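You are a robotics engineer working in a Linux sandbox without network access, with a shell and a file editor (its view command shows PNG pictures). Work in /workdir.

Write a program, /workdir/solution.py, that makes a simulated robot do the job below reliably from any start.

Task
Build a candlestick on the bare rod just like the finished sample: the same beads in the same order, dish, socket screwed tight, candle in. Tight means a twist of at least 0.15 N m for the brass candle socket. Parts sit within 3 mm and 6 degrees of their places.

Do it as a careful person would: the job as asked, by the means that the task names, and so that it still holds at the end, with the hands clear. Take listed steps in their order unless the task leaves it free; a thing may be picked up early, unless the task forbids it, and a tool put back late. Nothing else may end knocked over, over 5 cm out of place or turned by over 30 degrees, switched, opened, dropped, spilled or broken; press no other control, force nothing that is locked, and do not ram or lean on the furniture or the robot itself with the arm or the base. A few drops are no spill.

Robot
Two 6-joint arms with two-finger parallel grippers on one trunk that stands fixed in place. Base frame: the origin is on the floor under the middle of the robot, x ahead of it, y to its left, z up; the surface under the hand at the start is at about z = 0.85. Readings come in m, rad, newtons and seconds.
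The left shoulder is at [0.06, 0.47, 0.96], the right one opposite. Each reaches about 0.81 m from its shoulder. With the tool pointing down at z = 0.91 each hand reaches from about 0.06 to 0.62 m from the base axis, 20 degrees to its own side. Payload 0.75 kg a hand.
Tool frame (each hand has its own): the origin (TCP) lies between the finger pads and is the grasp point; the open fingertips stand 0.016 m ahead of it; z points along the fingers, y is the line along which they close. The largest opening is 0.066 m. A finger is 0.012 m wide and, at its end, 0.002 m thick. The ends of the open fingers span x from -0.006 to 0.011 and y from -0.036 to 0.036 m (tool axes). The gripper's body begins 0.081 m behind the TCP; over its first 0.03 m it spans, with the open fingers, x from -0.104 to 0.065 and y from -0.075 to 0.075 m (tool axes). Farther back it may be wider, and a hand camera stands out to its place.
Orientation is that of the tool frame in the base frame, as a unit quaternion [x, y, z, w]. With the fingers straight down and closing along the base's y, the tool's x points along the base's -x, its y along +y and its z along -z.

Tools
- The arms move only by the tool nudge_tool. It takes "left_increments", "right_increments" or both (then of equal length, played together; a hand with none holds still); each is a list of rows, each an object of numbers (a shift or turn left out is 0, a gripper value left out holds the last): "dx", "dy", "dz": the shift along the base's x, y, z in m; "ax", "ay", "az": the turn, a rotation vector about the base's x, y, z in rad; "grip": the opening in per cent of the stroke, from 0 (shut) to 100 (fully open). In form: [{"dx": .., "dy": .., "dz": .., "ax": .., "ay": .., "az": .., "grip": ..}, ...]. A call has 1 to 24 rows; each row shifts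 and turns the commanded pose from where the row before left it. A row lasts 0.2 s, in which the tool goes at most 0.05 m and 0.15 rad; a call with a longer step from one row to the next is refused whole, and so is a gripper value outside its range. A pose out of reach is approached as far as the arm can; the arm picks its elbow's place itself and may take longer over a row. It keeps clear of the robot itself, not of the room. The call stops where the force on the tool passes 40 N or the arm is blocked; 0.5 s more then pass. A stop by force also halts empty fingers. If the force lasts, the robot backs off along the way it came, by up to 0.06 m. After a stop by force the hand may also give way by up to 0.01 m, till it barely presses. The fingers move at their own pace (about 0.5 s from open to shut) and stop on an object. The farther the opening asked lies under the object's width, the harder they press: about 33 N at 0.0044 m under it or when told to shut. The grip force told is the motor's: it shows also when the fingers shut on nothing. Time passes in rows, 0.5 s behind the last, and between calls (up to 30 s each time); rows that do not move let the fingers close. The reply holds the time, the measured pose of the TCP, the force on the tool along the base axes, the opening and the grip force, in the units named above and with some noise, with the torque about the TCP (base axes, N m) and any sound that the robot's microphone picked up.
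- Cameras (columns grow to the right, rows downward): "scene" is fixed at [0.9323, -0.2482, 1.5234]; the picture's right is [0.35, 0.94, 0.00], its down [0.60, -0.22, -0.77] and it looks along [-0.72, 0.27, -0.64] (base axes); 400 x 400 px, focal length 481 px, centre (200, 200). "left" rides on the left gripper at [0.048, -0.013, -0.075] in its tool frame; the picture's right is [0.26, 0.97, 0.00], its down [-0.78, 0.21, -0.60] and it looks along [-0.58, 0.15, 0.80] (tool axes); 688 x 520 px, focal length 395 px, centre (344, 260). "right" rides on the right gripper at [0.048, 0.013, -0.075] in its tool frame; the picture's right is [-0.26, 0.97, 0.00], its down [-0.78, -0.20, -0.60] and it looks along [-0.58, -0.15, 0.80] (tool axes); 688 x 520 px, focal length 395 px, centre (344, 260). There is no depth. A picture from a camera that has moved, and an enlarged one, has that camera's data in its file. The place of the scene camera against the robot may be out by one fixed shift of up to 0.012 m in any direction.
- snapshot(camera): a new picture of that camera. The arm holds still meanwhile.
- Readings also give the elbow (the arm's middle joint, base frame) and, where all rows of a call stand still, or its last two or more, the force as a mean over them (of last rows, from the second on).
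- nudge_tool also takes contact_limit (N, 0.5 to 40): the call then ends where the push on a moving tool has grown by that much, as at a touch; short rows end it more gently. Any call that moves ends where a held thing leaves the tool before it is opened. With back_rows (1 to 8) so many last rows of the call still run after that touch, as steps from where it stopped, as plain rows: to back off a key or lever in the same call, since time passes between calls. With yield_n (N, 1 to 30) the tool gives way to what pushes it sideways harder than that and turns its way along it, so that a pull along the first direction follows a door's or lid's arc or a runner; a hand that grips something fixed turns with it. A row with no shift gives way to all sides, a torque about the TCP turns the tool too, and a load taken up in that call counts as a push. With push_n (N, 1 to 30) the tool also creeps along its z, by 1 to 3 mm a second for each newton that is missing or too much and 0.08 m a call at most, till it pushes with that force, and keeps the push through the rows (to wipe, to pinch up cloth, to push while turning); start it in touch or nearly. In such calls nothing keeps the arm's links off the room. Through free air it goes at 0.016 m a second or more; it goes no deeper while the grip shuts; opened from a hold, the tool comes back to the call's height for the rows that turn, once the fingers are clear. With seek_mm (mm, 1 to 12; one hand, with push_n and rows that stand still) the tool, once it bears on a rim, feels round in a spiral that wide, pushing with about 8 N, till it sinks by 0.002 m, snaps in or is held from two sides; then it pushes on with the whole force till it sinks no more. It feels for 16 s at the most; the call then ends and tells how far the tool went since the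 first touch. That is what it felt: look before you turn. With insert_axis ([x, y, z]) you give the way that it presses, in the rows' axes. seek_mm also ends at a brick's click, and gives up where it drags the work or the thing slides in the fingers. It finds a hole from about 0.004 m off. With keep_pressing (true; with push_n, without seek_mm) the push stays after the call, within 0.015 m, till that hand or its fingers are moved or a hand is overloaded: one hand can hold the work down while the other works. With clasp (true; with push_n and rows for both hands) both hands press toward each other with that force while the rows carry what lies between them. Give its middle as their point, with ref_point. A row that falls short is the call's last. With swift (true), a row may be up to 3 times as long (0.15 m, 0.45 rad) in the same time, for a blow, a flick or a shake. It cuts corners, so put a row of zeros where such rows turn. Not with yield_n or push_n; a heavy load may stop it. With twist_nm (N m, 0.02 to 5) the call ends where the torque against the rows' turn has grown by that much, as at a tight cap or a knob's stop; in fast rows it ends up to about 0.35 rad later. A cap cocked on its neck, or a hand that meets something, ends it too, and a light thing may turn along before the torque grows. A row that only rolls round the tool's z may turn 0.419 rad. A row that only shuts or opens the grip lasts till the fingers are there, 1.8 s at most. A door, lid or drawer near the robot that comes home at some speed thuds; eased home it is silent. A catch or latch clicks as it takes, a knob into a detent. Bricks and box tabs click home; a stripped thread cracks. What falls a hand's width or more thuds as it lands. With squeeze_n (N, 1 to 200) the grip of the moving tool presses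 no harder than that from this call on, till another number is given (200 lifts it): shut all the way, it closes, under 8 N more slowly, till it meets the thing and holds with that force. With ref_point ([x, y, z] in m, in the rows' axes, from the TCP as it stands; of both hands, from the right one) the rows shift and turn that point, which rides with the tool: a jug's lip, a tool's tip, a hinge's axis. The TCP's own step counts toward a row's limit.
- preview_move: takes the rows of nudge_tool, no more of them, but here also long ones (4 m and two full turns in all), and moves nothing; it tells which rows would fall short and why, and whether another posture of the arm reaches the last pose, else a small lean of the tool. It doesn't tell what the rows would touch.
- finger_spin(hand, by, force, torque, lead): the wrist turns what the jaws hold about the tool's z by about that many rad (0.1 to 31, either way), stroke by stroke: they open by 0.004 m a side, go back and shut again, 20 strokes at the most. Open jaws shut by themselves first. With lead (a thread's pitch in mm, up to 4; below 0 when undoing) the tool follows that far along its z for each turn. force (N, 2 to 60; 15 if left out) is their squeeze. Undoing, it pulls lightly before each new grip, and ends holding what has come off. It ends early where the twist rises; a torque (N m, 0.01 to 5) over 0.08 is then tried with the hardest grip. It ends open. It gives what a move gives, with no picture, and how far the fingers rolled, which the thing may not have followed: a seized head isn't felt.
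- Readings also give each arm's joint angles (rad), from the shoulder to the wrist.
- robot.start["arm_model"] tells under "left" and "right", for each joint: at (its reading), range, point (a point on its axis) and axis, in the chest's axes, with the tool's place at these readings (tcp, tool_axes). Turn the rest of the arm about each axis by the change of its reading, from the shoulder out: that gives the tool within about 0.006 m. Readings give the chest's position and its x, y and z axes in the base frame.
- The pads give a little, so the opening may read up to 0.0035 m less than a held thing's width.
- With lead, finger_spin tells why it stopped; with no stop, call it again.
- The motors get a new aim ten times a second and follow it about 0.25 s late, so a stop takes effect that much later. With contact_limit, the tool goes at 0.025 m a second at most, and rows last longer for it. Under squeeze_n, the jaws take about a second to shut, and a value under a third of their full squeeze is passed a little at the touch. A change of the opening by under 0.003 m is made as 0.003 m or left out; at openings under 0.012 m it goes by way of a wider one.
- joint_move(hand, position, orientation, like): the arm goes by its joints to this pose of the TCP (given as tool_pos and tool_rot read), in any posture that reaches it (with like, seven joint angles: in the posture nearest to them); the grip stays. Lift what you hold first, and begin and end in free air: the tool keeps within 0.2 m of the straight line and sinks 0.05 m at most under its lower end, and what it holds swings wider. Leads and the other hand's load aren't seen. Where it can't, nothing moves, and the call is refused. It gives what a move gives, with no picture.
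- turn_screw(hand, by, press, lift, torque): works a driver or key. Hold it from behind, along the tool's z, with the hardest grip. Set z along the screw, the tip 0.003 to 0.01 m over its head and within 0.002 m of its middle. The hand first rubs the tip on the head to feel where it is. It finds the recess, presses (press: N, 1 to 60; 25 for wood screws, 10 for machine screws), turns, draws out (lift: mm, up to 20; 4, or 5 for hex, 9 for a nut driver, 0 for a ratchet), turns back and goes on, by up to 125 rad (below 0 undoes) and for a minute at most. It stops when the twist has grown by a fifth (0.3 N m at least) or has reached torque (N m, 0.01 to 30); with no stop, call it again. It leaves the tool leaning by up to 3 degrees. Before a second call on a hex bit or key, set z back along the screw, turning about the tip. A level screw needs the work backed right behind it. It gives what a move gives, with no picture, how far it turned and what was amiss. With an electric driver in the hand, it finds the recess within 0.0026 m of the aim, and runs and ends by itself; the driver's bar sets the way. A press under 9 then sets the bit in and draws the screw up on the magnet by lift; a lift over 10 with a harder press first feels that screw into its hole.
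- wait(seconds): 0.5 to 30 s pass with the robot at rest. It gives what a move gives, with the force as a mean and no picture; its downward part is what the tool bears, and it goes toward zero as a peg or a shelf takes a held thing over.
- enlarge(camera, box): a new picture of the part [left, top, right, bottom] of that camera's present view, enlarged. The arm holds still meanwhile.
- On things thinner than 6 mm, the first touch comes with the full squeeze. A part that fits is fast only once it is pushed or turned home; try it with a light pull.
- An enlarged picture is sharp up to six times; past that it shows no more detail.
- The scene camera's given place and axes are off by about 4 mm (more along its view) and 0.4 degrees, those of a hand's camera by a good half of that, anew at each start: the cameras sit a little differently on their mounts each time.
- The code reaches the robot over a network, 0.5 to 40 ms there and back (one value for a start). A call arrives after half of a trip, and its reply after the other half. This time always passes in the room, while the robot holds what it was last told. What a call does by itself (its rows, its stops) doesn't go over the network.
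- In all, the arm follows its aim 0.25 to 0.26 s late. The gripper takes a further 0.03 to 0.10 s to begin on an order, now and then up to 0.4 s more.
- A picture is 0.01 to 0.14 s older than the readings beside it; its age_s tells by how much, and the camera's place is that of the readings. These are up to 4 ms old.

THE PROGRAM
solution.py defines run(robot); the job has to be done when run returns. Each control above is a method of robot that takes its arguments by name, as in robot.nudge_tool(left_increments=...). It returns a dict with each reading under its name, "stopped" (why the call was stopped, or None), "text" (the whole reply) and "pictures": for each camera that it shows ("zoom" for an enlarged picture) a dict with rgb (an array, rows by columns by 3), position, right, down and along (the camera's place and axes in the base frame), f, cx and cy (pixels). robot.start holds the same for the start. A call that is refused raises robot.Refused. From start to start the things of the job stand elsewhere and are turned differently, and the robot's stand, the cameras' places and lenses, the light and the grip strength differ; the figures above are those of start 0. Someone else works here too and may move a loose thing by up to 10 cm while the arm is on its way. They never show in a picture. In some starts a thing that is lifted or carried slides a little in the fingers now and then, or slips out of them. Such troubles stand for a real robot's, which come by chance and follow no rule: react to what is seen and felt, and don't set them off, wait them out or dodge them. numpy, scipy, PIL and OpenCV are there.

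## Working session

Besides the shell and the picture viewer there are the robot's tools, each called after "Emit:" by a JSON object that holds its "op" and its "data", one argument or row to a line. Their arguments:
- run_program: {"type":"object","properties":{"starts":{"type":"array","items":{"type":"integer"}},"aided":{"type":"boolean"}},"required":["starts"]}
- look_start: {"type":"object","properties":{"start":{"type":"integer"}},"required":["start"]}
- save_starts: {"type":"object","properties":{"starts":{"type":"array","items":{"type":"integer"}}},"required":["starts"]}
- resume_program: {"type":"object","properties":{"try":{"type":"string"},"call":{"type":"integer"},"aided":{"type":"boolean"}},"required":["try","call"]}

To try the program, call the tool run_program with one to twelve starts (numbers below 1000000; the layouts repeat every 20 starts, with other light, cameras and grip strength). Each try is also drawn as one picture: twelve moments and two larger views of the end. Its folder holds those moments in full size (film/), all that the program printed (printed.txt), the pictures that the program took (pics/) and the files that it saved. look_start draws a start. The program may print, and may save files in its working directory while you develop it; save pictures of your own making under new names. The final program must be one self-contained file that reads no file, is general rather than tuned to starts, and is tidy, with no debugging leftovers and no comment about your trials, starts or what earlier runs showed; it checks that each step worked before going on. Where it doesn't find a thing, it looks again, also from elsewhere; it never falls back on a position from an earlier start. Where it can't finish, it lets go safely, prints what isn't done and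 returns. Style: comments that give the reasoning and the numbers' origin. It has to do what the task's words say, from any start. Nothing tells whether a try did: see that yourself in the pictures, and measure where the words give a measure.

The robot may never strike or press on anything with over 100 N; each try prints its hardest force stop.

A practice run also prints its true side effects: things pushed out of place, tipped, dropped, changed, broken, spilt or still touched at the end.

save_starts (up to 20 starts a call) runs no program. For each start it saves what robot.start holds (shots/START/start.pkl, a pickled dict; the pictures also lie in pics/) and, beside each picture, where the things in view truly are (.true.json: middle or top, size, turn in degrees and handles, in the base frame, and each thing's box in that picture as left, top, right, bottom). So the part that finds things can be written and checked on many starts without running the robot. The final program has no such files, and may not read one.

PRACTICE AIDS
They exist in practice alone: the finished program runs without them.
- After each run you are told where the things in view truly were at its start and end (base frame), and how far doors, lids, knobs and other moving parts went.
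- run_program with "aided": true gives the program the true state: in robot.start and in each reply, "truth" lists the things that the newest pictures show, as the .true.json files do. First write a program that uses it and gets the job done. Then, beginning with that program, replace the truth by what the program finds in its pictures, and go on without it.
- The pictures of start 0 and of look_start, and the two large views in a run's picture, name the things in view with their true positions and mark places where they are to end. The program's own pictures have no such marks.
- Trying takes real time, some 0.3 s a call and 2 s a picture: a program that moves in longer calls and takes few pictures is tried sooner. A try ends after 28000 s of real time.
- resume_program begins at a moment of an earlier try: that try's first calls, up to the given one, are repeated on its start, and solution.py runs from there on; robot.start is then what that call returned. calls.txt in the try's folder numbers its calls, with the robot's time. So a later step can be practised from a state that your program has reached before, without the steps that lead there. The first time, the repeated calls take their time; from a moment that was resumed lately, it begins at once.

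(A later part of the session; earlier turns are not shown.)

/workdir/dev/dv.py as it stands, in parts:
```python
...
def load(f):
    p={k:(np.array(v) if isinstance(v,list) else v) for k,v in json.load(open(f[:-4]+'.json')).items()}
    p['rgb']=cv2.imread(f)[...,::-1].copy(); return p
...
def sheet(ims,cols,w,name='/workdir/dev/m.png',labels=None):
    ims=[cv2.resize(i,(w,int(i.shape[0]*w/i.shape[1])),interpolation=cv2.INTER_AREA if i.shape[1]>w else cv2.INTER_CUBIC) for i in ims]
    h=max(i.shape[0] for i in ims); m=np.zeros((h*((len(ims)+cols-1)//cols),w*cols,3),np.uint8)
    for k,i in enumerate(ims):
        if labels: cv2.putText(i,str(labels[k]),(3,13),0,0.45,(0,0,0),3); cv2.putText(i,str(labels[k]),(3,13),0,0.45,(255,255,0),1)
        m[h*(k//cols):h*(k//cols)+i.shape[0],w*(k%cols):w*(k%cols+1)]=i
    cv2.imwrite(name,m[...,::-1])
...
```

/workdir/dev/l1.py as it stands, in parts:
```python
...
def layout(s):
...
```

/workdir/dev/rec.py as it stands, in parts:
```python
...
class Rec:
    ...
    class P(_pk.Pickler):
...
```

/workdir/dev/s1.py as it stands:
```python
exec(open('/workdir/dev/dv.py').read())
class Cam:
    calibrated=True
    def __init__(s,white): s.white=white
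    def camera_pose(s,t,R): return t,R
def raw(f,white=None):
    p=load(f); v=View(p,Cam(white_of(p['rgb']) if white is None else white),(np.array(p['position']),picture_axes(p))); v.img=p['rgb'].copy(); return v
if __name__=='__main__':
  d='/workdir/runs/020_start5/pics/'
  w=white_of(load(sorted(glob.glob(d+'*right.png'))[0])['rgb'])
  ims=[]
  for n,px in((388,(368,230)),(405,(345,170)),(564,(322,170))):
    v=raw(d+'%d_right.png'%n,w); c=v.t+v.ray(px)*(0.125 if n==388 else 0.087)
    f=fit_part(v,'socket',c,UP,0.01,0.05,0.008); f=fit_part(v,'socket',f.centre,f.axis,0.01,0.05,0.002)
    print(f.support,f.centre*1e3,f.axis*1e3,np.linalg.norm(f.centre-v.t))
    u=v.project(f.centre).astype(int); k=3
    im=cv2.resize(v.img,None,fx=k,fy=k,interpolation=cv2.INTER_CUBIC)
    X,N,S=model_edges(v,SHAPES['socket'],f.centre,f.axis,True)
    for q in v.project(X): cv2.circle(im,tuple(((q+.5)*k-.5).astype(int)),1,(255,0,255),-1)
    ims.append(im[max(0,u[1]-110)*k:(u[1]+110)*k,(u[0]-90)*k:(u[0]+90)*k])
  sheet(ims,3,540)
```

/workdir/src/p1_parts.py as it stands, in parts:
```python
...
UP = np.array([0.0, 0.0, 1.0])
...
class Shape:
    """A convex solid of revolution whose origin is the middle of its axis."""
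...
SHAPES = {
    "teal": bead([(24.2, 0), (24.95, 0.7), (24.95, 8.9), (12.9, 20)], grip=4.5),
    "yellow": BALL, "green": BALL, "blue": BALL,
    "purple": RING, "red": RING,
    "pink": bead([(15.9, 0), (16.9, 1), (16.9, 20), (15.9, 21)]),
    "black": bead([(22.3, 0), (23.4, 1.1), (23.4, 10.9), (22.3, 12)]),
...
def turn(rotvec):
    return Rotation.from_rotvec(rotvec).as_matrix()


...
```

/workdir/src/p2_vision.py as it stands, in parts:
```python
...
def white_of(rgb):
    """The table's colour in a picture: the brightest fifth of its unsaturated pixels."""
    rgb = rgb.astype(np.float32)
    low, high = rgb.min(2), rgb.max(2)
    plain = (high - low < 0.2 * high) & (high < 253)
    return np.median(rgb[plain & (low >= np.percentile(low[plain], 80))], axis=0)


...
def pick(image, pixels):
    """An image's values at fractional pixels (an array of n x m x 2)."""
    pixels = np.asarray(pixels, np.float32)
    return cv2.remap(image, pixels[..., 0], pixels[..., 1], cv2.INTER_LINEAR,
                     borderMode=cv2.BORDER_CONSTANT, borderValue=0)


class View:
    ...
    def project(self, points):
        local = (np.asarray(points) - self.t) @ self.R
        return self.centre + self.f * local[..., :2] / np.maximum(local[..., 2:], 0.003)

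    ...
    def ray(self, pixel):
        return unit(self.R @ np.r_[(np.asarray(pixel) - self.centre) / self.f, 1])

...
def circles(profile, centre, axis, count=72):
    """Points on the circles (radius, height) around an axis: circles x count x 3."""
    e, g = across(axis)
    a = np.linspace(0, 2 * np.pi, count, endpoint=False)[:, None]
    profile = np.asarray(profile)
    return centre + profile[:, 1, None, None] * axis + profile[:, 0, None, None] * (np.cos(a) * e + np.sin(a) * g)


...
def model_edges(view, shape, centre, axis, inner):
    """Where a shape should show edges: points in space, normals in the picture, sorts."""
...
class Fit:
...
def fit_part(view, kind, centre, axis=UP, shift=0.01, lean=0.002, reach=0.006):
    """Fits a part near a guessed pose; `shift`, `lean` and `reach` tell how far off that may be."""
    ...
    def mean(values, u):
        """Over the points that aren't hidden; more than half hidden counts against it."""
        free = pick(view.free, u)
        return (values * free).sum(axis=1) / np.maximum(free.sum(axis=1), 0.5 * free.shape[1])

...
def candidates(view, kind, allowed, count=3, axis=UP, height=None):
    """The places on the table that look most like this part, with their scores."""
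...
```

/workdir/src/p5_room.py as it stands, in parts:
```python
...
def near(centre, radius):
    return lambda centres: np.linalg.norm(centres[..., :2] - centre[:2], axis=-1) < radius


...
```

View /workdir/dev/m.png

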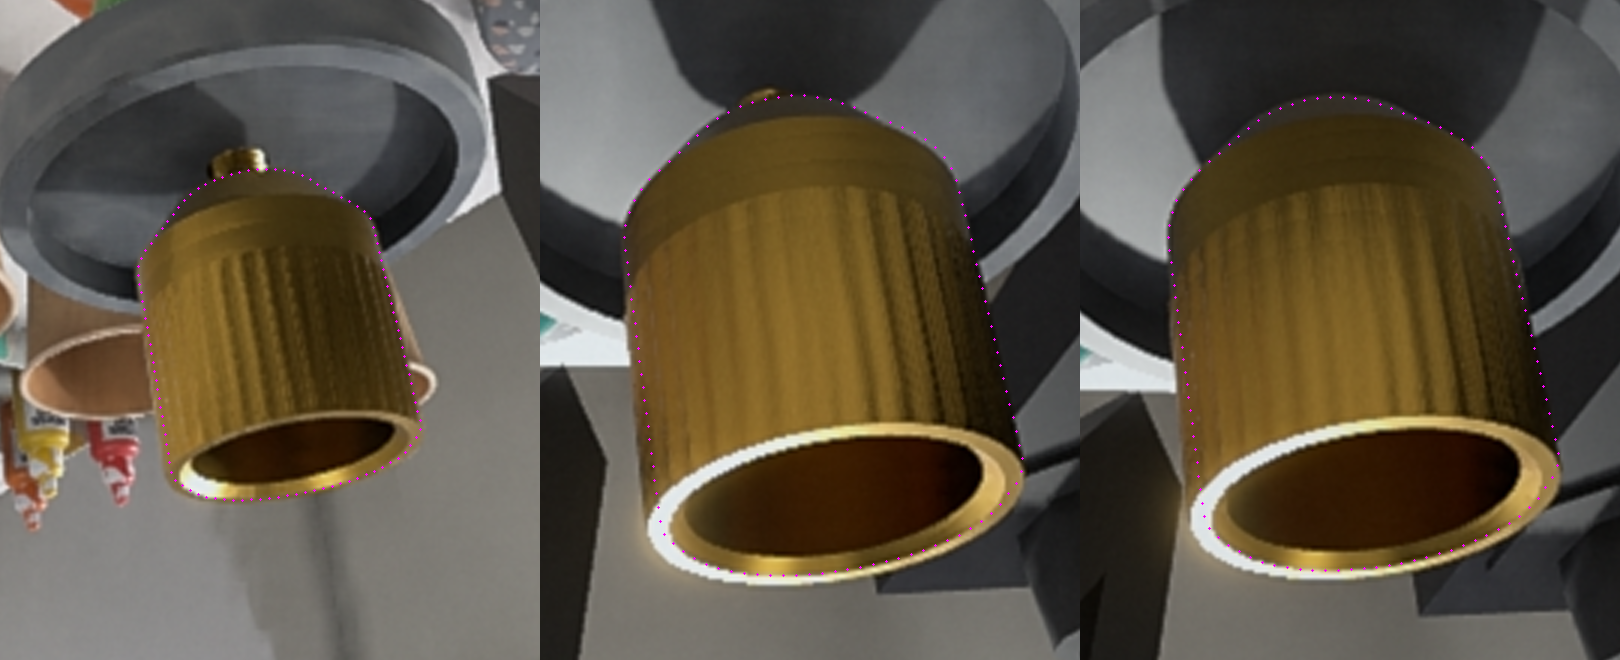

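```bash
cd /workdir; python3 -c "
exec(open('dev/l1.py').read().split('if __name__')[0])
T,_=layout(5)
for k in('socket','candle','dish','foot','block'): print(k,T[k])
"
cat > dev/s2.py <<'E'
exec(open('/workdir/dev/s1.py').read().split('if __name__')[0])
d='/workdir/runs/020_start5/pics/'
w=white_of(load(sorted(glob.glob(d+'*right.png'))[0])['rgb'])
V=[]
for n,px in((383,(365,245)),(388,(368,230)),(392,(345,170)),(405,(345,170)),(475,(335,170)),(564,(322,170))):
    v=raw(d+'%d_right.png'%n,w); c=v.t+v.ray(px)*(0.125 if n<390 else 0.087)
    f=fit_part(v,'socket',c,UP,0.01,0.05,0.008); v.likeness['any']=np.ones(v.free.shape,np.float32); V.append([v,f.centre,f.axis])
def shp(x): return Shape([(x[0],0),(13.45,x[1]),(13.45,x[2]-x[3]),(13.45-x[3],x[2])])
x=np.array([8.3,6,31,0.5])
def edges(v,u,N,reach):
    t=np.arange(-reach,reach+.01,.25); line=u[:,None]+t[:,None]*N[:,None]
    tone=pick(v.tone,line); r=np.linalg.norm(np.gradient(tone,axis=1),axis=2)/(0.25+np.minimum(tone[...,0],.6))
    r=r*(1+0.1*t); b=np.argmax(r*np.exp(-(t/reach)**2),1); return t[b],np.minimum(r[np.arange(len(b)),b]/0.012,1)
for reach in(5,5,4,3,3,2.5,2.5):
    E=[]
    for v,c,a in V:
        X,N,S=model_edges(v,shp(x),c,a,False); u=v.project(X); o,m=edges(v,u,N,reach); E.append((u+o[:,None]*N,N,m))
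    def res(p):
        out=[]
        for i,((v,c,a),(u,N,m)) in enumerate(zip(V,E)):
            q=p[4+5*i:9+5*i]; P=v.project(circles(shp(p[:4]).profile,c+q[:3]*1e-3,turn(np.r_[q[3:]*.01,0])@a,180).reshape(-1,3))
            out.append(((P@N.T).max(0)-(u*N).sum(1))*m)
        return np.concatenate(out)
    r=least_squares(res,np.r_[x,np.zeros(5*len(V))],loss='soft_l1',f_scale=.5); x=r.x[:4]
    for i,e in enumerate(V): q=r.x[4+5*i:9+5*i]; e[1]=e[1]+q[:3]*1e-3; e[2]=turn(np.r_[q[3:]*.01,0])@e[2]
    print(x,np.median(abs(r.fun)))
ims=[]
for v,c,a in V:
    print(c*1e3,a*1e3,np.linalg.norm(c-v.t))
    u=v.project(c).astype(int); k=3
    im=cv2.resize(v.img,None,fx=k,fy=k,interpolation=cv2.INTER_CUBIC)
    s=shp(x); s.rings=[(0.0108,s.height/2-0.0015,1,False)]
    X,N,S=model_edges(v,s,c,a,True)
    for q in v.project(X): cv2.circle(im,tuple(((q+.5)*k-.5).astype(int)),1,(255,0,255),-1)
    ims.append(im[max(0,u[1]-110)*k:(u[1]+110)*k,(u[0]-90)*k:(u[0]+90)*k])
sheet(ims[1::2],3,540)
E
python3 dev/s2.py
```

```text
socket {'name': 'brass candle socket', 'centre': [0.382, -0.295, 0.865], 'size': [0.028, 0.028, 0.03], 'yaw': -65.0, 'tilt': 0, 'foot_top_z': [0.85, 0.88]}
candle {'name': 'cream candle', 'centre': [0.319, -0.279, 0.89], 'size': [0.021, 0.021, 0.08], 'yaw': 117.0, 'tilt': 0, 'foot_top_z': [0.85, 0.93]}
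dish {'name': 'grey drip dish', 'centre': [0.475, 0.101, 0.855], 'size': [0.056, 0.056, 0.009], 'yaw': -102.0, 'tilt': 0, 'foot_top_z': [0.85, 0.859], 'box': [182, 215, 241, 273]}
foot {'name': 'candlestick foot', 'centre': [0.399, -0.013, 0.939], 'size': [0.104, 0.104, 0.178], 'yaw': -88.0, 'tilt': 0, 'foot_top_z': [0.85, 1.028], 'box': [0, 49, 129, 154]}
block {'name': 'candle block', 'centre': [0.488, -0.22, 0.862], 'size': [0.05, 0.05, 0.024], 'yaw': -90.0, 'tilt': 0, 'foot_top_z': [0.85, 0.874]}
[ 7.2  7.7 32.  -0.3] 0.3664554459047906
[ 7.2  7.8 31.9 -0.4] 0.32579247880906337
[ 4.8 10.3 34.4 -0.5] 0.3184728426398493
[ 3.1 12.1 36.1 -0.4] 0.2995550790365371
[ 2.5 12.7 36.7 -0.4] 0.32577639267084635
[ 2.7 12.7 36.5 -0.3] 0.27333843648267475
[ 3.  12.5 36.1 -0.3] 0.2807761388537813
[ 394.7   -9.3 1031.5] [-24.  -26.  999.4] 0.14056412029574
[ 395.8  -10.5 1034.3] [-30.9 -69.4 997.1] 0.13237408115979352
[ 396.3  -12.5 1035.3] [   8.8    4.2 1000. ] 0.09976309216726481
[ 396.4  -13.4 1034.7] [   6.1   -5.9 1000. ] 0.09383069785342278
[ 395.9  -15.8 1032.3] [ 21.1 -39.1 999. ] 0.09718652274852264
[ 394.1  -17.9 1029.4] [ 33.6 -48.8 998.2] 0.09615186862641471
```

View /workdir/dev/m.png

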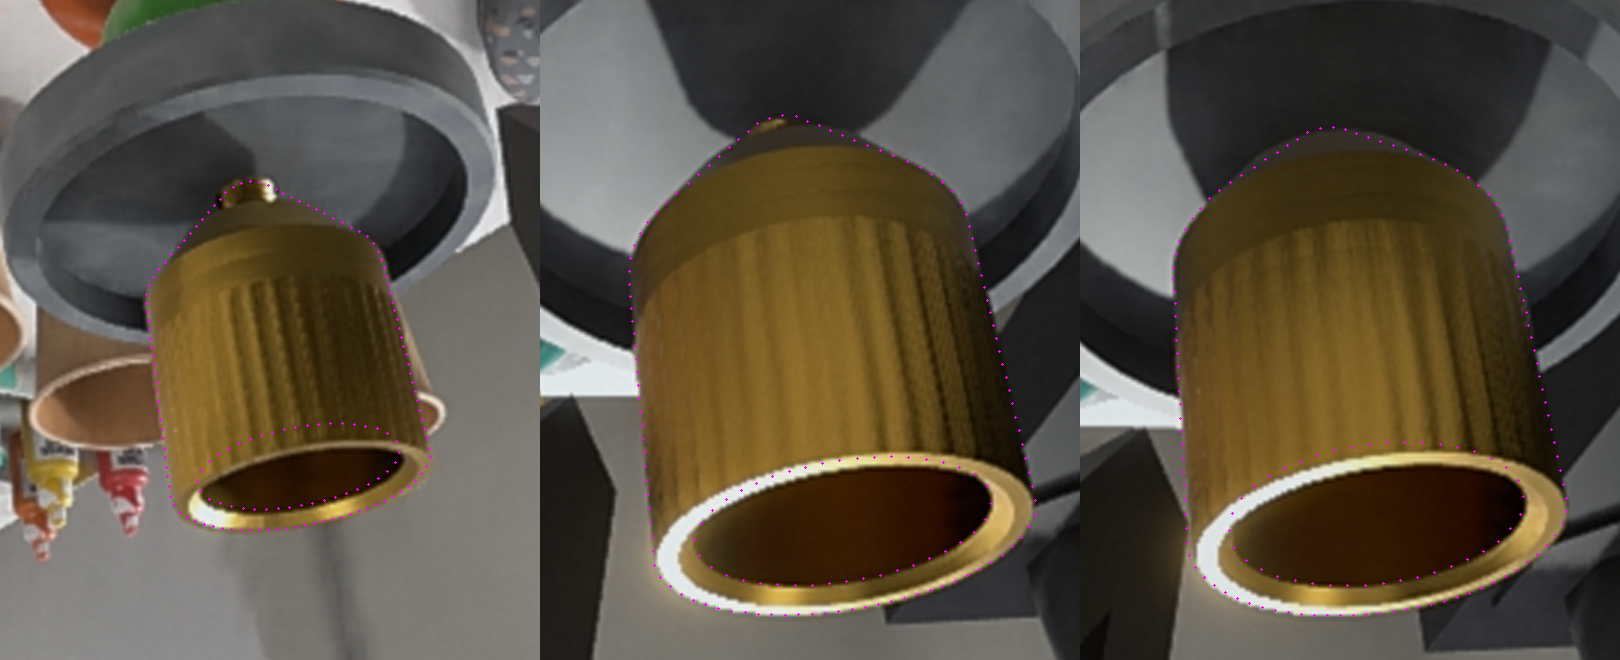

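```bash
cd /workdir; cat > dev/s2.py <<'E'
exec(open('/workdir/dev/s1.py').read().split('if __name__')[0])
d='/workdir/runs/020_start5/pics/'
w=white_of(load(sorted(glob.glob(d+'*right.png'))[0])['rgb'])
V=[]
for n,px,dist in((354,None,0),(366,(345,190),.09),(383,(365,245),.13),(388,(368,230),.125),(392,(345,170),.087),(405,(345,170),.087),(475,(335,170),.087),(564,(322,170),.087)):
    v=raw(d+'%d_right.png'%n,w); c=v.t+v.ray(px)*dist if px else candidates(v,'socket',near(np.array([.382,-.295]),.03),1)[0][0]
    f=fit_part(v,'socket',c,UP,0.01,0.05,0.008); V.append([v,f.centre,f.axis])
def shp(x): return Shape([(x[0],0),(x[2],x[1]),(13.9,x[3]),(13.9,30-x[4]),(13.9-x[4],30)])
x=x0=np.array([8.3,6,13.5,12,0.5])
def edges(v,u,N,reach):
    t=np.arange(-reach,reach+.01,.25); line=u[:,None]+t[:,None]*N[:,None]
    tone=pick(v.tone,line); r=np.linalg.norm(np.gradient(tone,axis=1),axis=2)/(0.25+np.minimum(tone[...,0],.6))
    r=r*(1+0.1*t); b=np.argmax(r*np.exp(-(t/reach)**2),1); return t[b],np.minimum(r[np.arange(len(b)),b]/0.012,1)
for reach in(4,4,3,3,2.5,2.5,2,2):
    E=[]
    for i,(v,c,a) in enumerate(V):
        X,N,S=model_edges(v,shp(x),c,a,False); u=v.project(X); o,m=edges(v,u,N,reach)
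        if i>1: m=m*((X-c)@a>-0.0125)
        E.append((u+o[:,None]*N,N,m))
    def res(p):
        out=[(p[:5]-x0)*[.5,.5,.5,.5,.5]]
        for i,((v,c,a),(u,N,m)) in enumerate(zip(V,E)):
            q=p[5+5*i:10+5*i]; A=turn(np.r_[q[3:]*.01,0])@a; P=v.project(circles(shp(p[:5]).profile,c+q[:3]*1e-3,A,180).reshape(-1,3))
            out+=[((P@N.T).max(0)-(u*N).sum(1))*m,A[:2]*40]
        return np.concatenate(out)
    r=least_squares(res,np.r_[x,np.zeros(5*len(V))],loss='soft_l1',f_scale=.5); x=r.x[:5]
    for i,e in enumerate(V): q=r.x[5+5*i:10+5*i]; e[1]=e[1]+q[:3]*1e-3; e[2]=turn(np.r_[q[3:]*.01,0])@e[2]
    print(x,np.median(abs(r.fun)))
ims=[]
for v,c,a in V:
    print(c*1e3,a*1e3,np.linalg.norm(c-v.t))
    u=v.project(c).astype(int); k=3
    im=cv2.resize(v.img,None,fx=k,fy=k,interpolation=cv2.INTER_CUBIC)
    s=shp(x); s.rings=[(0.0108,s.height/2-0.001,1,False)]
    X,N,S=model_edges(v,s,c,a,True)
    for q in v.project(X): cv2.circle(im,tuple(((q+.5)*k-.5).astype(int)),1,(255,0,255),-1)
    ims.append(im[max(0,u[1]-110)*k:(u[1]+110)*k,(u[0]-90)*k:(u[0]+90)*k])
sheet([ims[i] for i in(0,1,3,5)],4,450)
E
python3 dev/s2.py
```

```text
[ 8.4  5.4 13.6  9.3  0.3] 0.31962544288128925
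[ 8.5  5.6 13.7  8.6 -0.1] 0.29714266494386266
[ 8.8  5.4 13.7  6.5 -0.2] 0.22906293899745833
[ 8.9  5.3 13.6  6.  -0.2] 0.20601914040275915
[ 9.   5.3 13.7  5.8 -0.3] 0.20270508399528353
[ 9.1  5.1 13.6  5.7 -0.3] 0.2172033490226113
[ 9.1  5.  13.5  5.7 -0.3] 0.18633473992639438
[ 9.   5.2 13.5  5.9 -0.3] 0.18936190253396035
[ 383.6 -292.1  860.6] [   9.1 -167.1  985.9] 0.14823706610309922
[ 397.1   -9.1 1052.5] [  5.3 -30.5 999.5] 0.10074820795978033
[ 397.6  -10.2 1033.5] [-10.4 -44.8 998.9] 0.14248234764806322
[ 397.8   -8.4 1036.7] [  5.6 -50.1 998.7] 0.13398321013986872
[ 395.5  -10.1 1037.2] [ 10.6  -9.3 999.9] 0.1009417994180113
[ 395.7  -11.1 1036.7] [  9.7 -13.  999.9] 0.09478519874986181
[ 395.3  -13.8 1034.5] [ 10.7 -16.9 999.8] 0.09775469763922622
[ 393.5  -15.7 1031.6] [ 20.9 -19.7 999.6] 0.09687127682347352
```

View /workdir/dev/m.png

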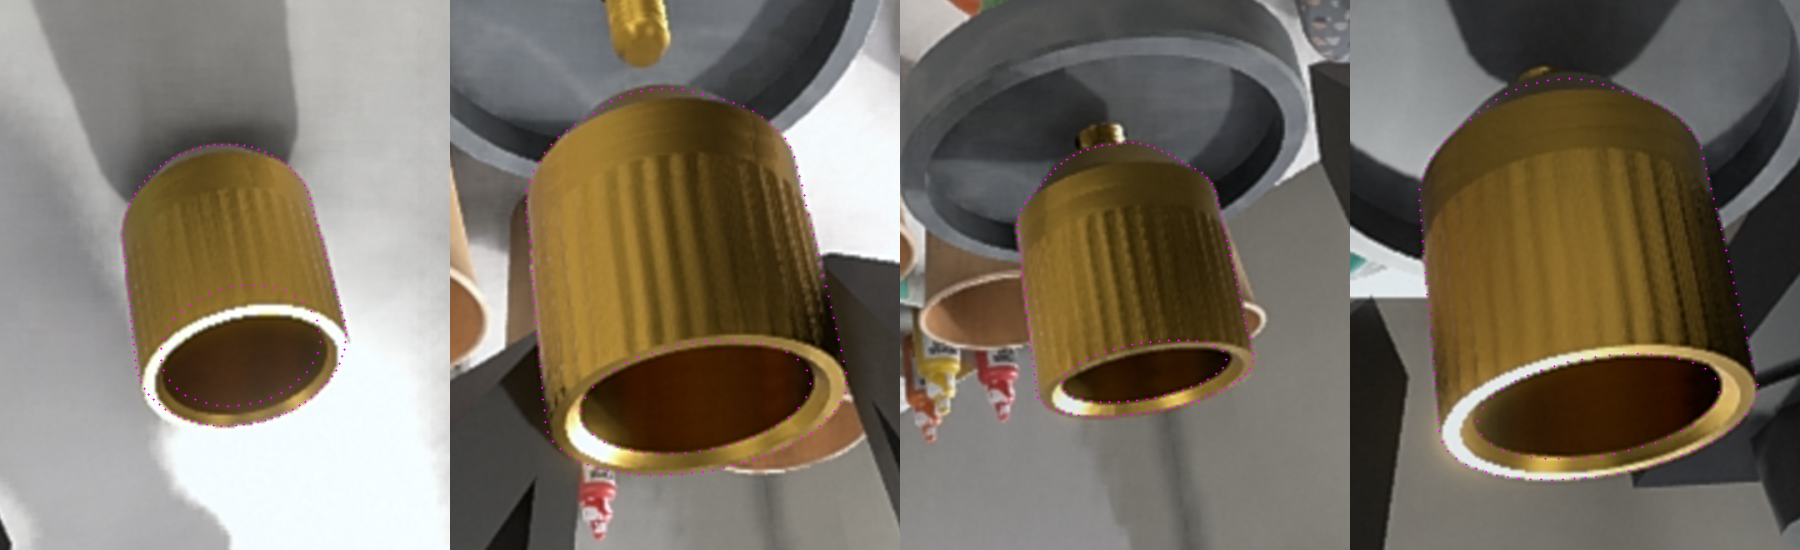

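```bash
cd /workdir; cat > dev/s3.py <<'E'
exec(open('/workdir/dev/s1.py').read().split('if __name__')[0])
d='/workdir/runs/020_start5/pics/'
w=white_of(load(sorted(glob.glob(d+'*right.png'))[0])['rgb'])
ns=[392,405,415,429,441,451,465,475,487,497,509,520,533,544,554,564]
T=np.array([[397,-13,1039],[397,-13,1038.5],[397,-14,1038],[397,-15,1037.7],[397,-15,1037.3],[397,-15,1037],[396,-16,1036.7],[396,-16,1036.3],[397,-16,1036],[397,-16,1035.6],[397,-16,1035.2],[397,-17,1034.9],[395,-18,1034.5],[395,-18,1034.2],[394,-18,1033.8],[395,-18,1033.5]])
Vs=[raw(d+'%d_right.png'%n,w) for n in ns]
P=[(9,0),(13.8,5.5),(13.9,12),(13.9,29.7),(13.6,30)]
for name,s in(('old',SHAPES['socket']),('new',Shape(P)),('ring',Shape(P,[(10.9,29.2,1,True)]))):
    SHAPES['socket']=s; E=[];S=[]
    for v,t in zip(Vs,T):
        f=fit_part(v,'socket',(t+[-1,2,-1.5])*1e-3,UP,(.003,.003,.003),.015,.004); E.append(f.centre*1e3-t); S.append((f.support,f.hole))
    print(name,np.mean(E,0),np.std(E,0).round(2).tolist(),np.round(np.mean(S,0),2).tolist(),np.round(np.min(S,0),2).tolist())
E
python3 dev/s3.py
```

```text
old [-1.   1.7 -1.8] [0.49, 0.36, 0.14] [0.64, 0.0] [0.54, 0.0]
new [-1.5  3.  -2.5] [0.49, 0.3, 0.16] [0.74, 0.0] [0.7, 0.0]
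ring [-1.3  2.9 -2.4] [0.49, 0.29, 0.15] [0.77, 0.95] [0.74, 0.92]
```

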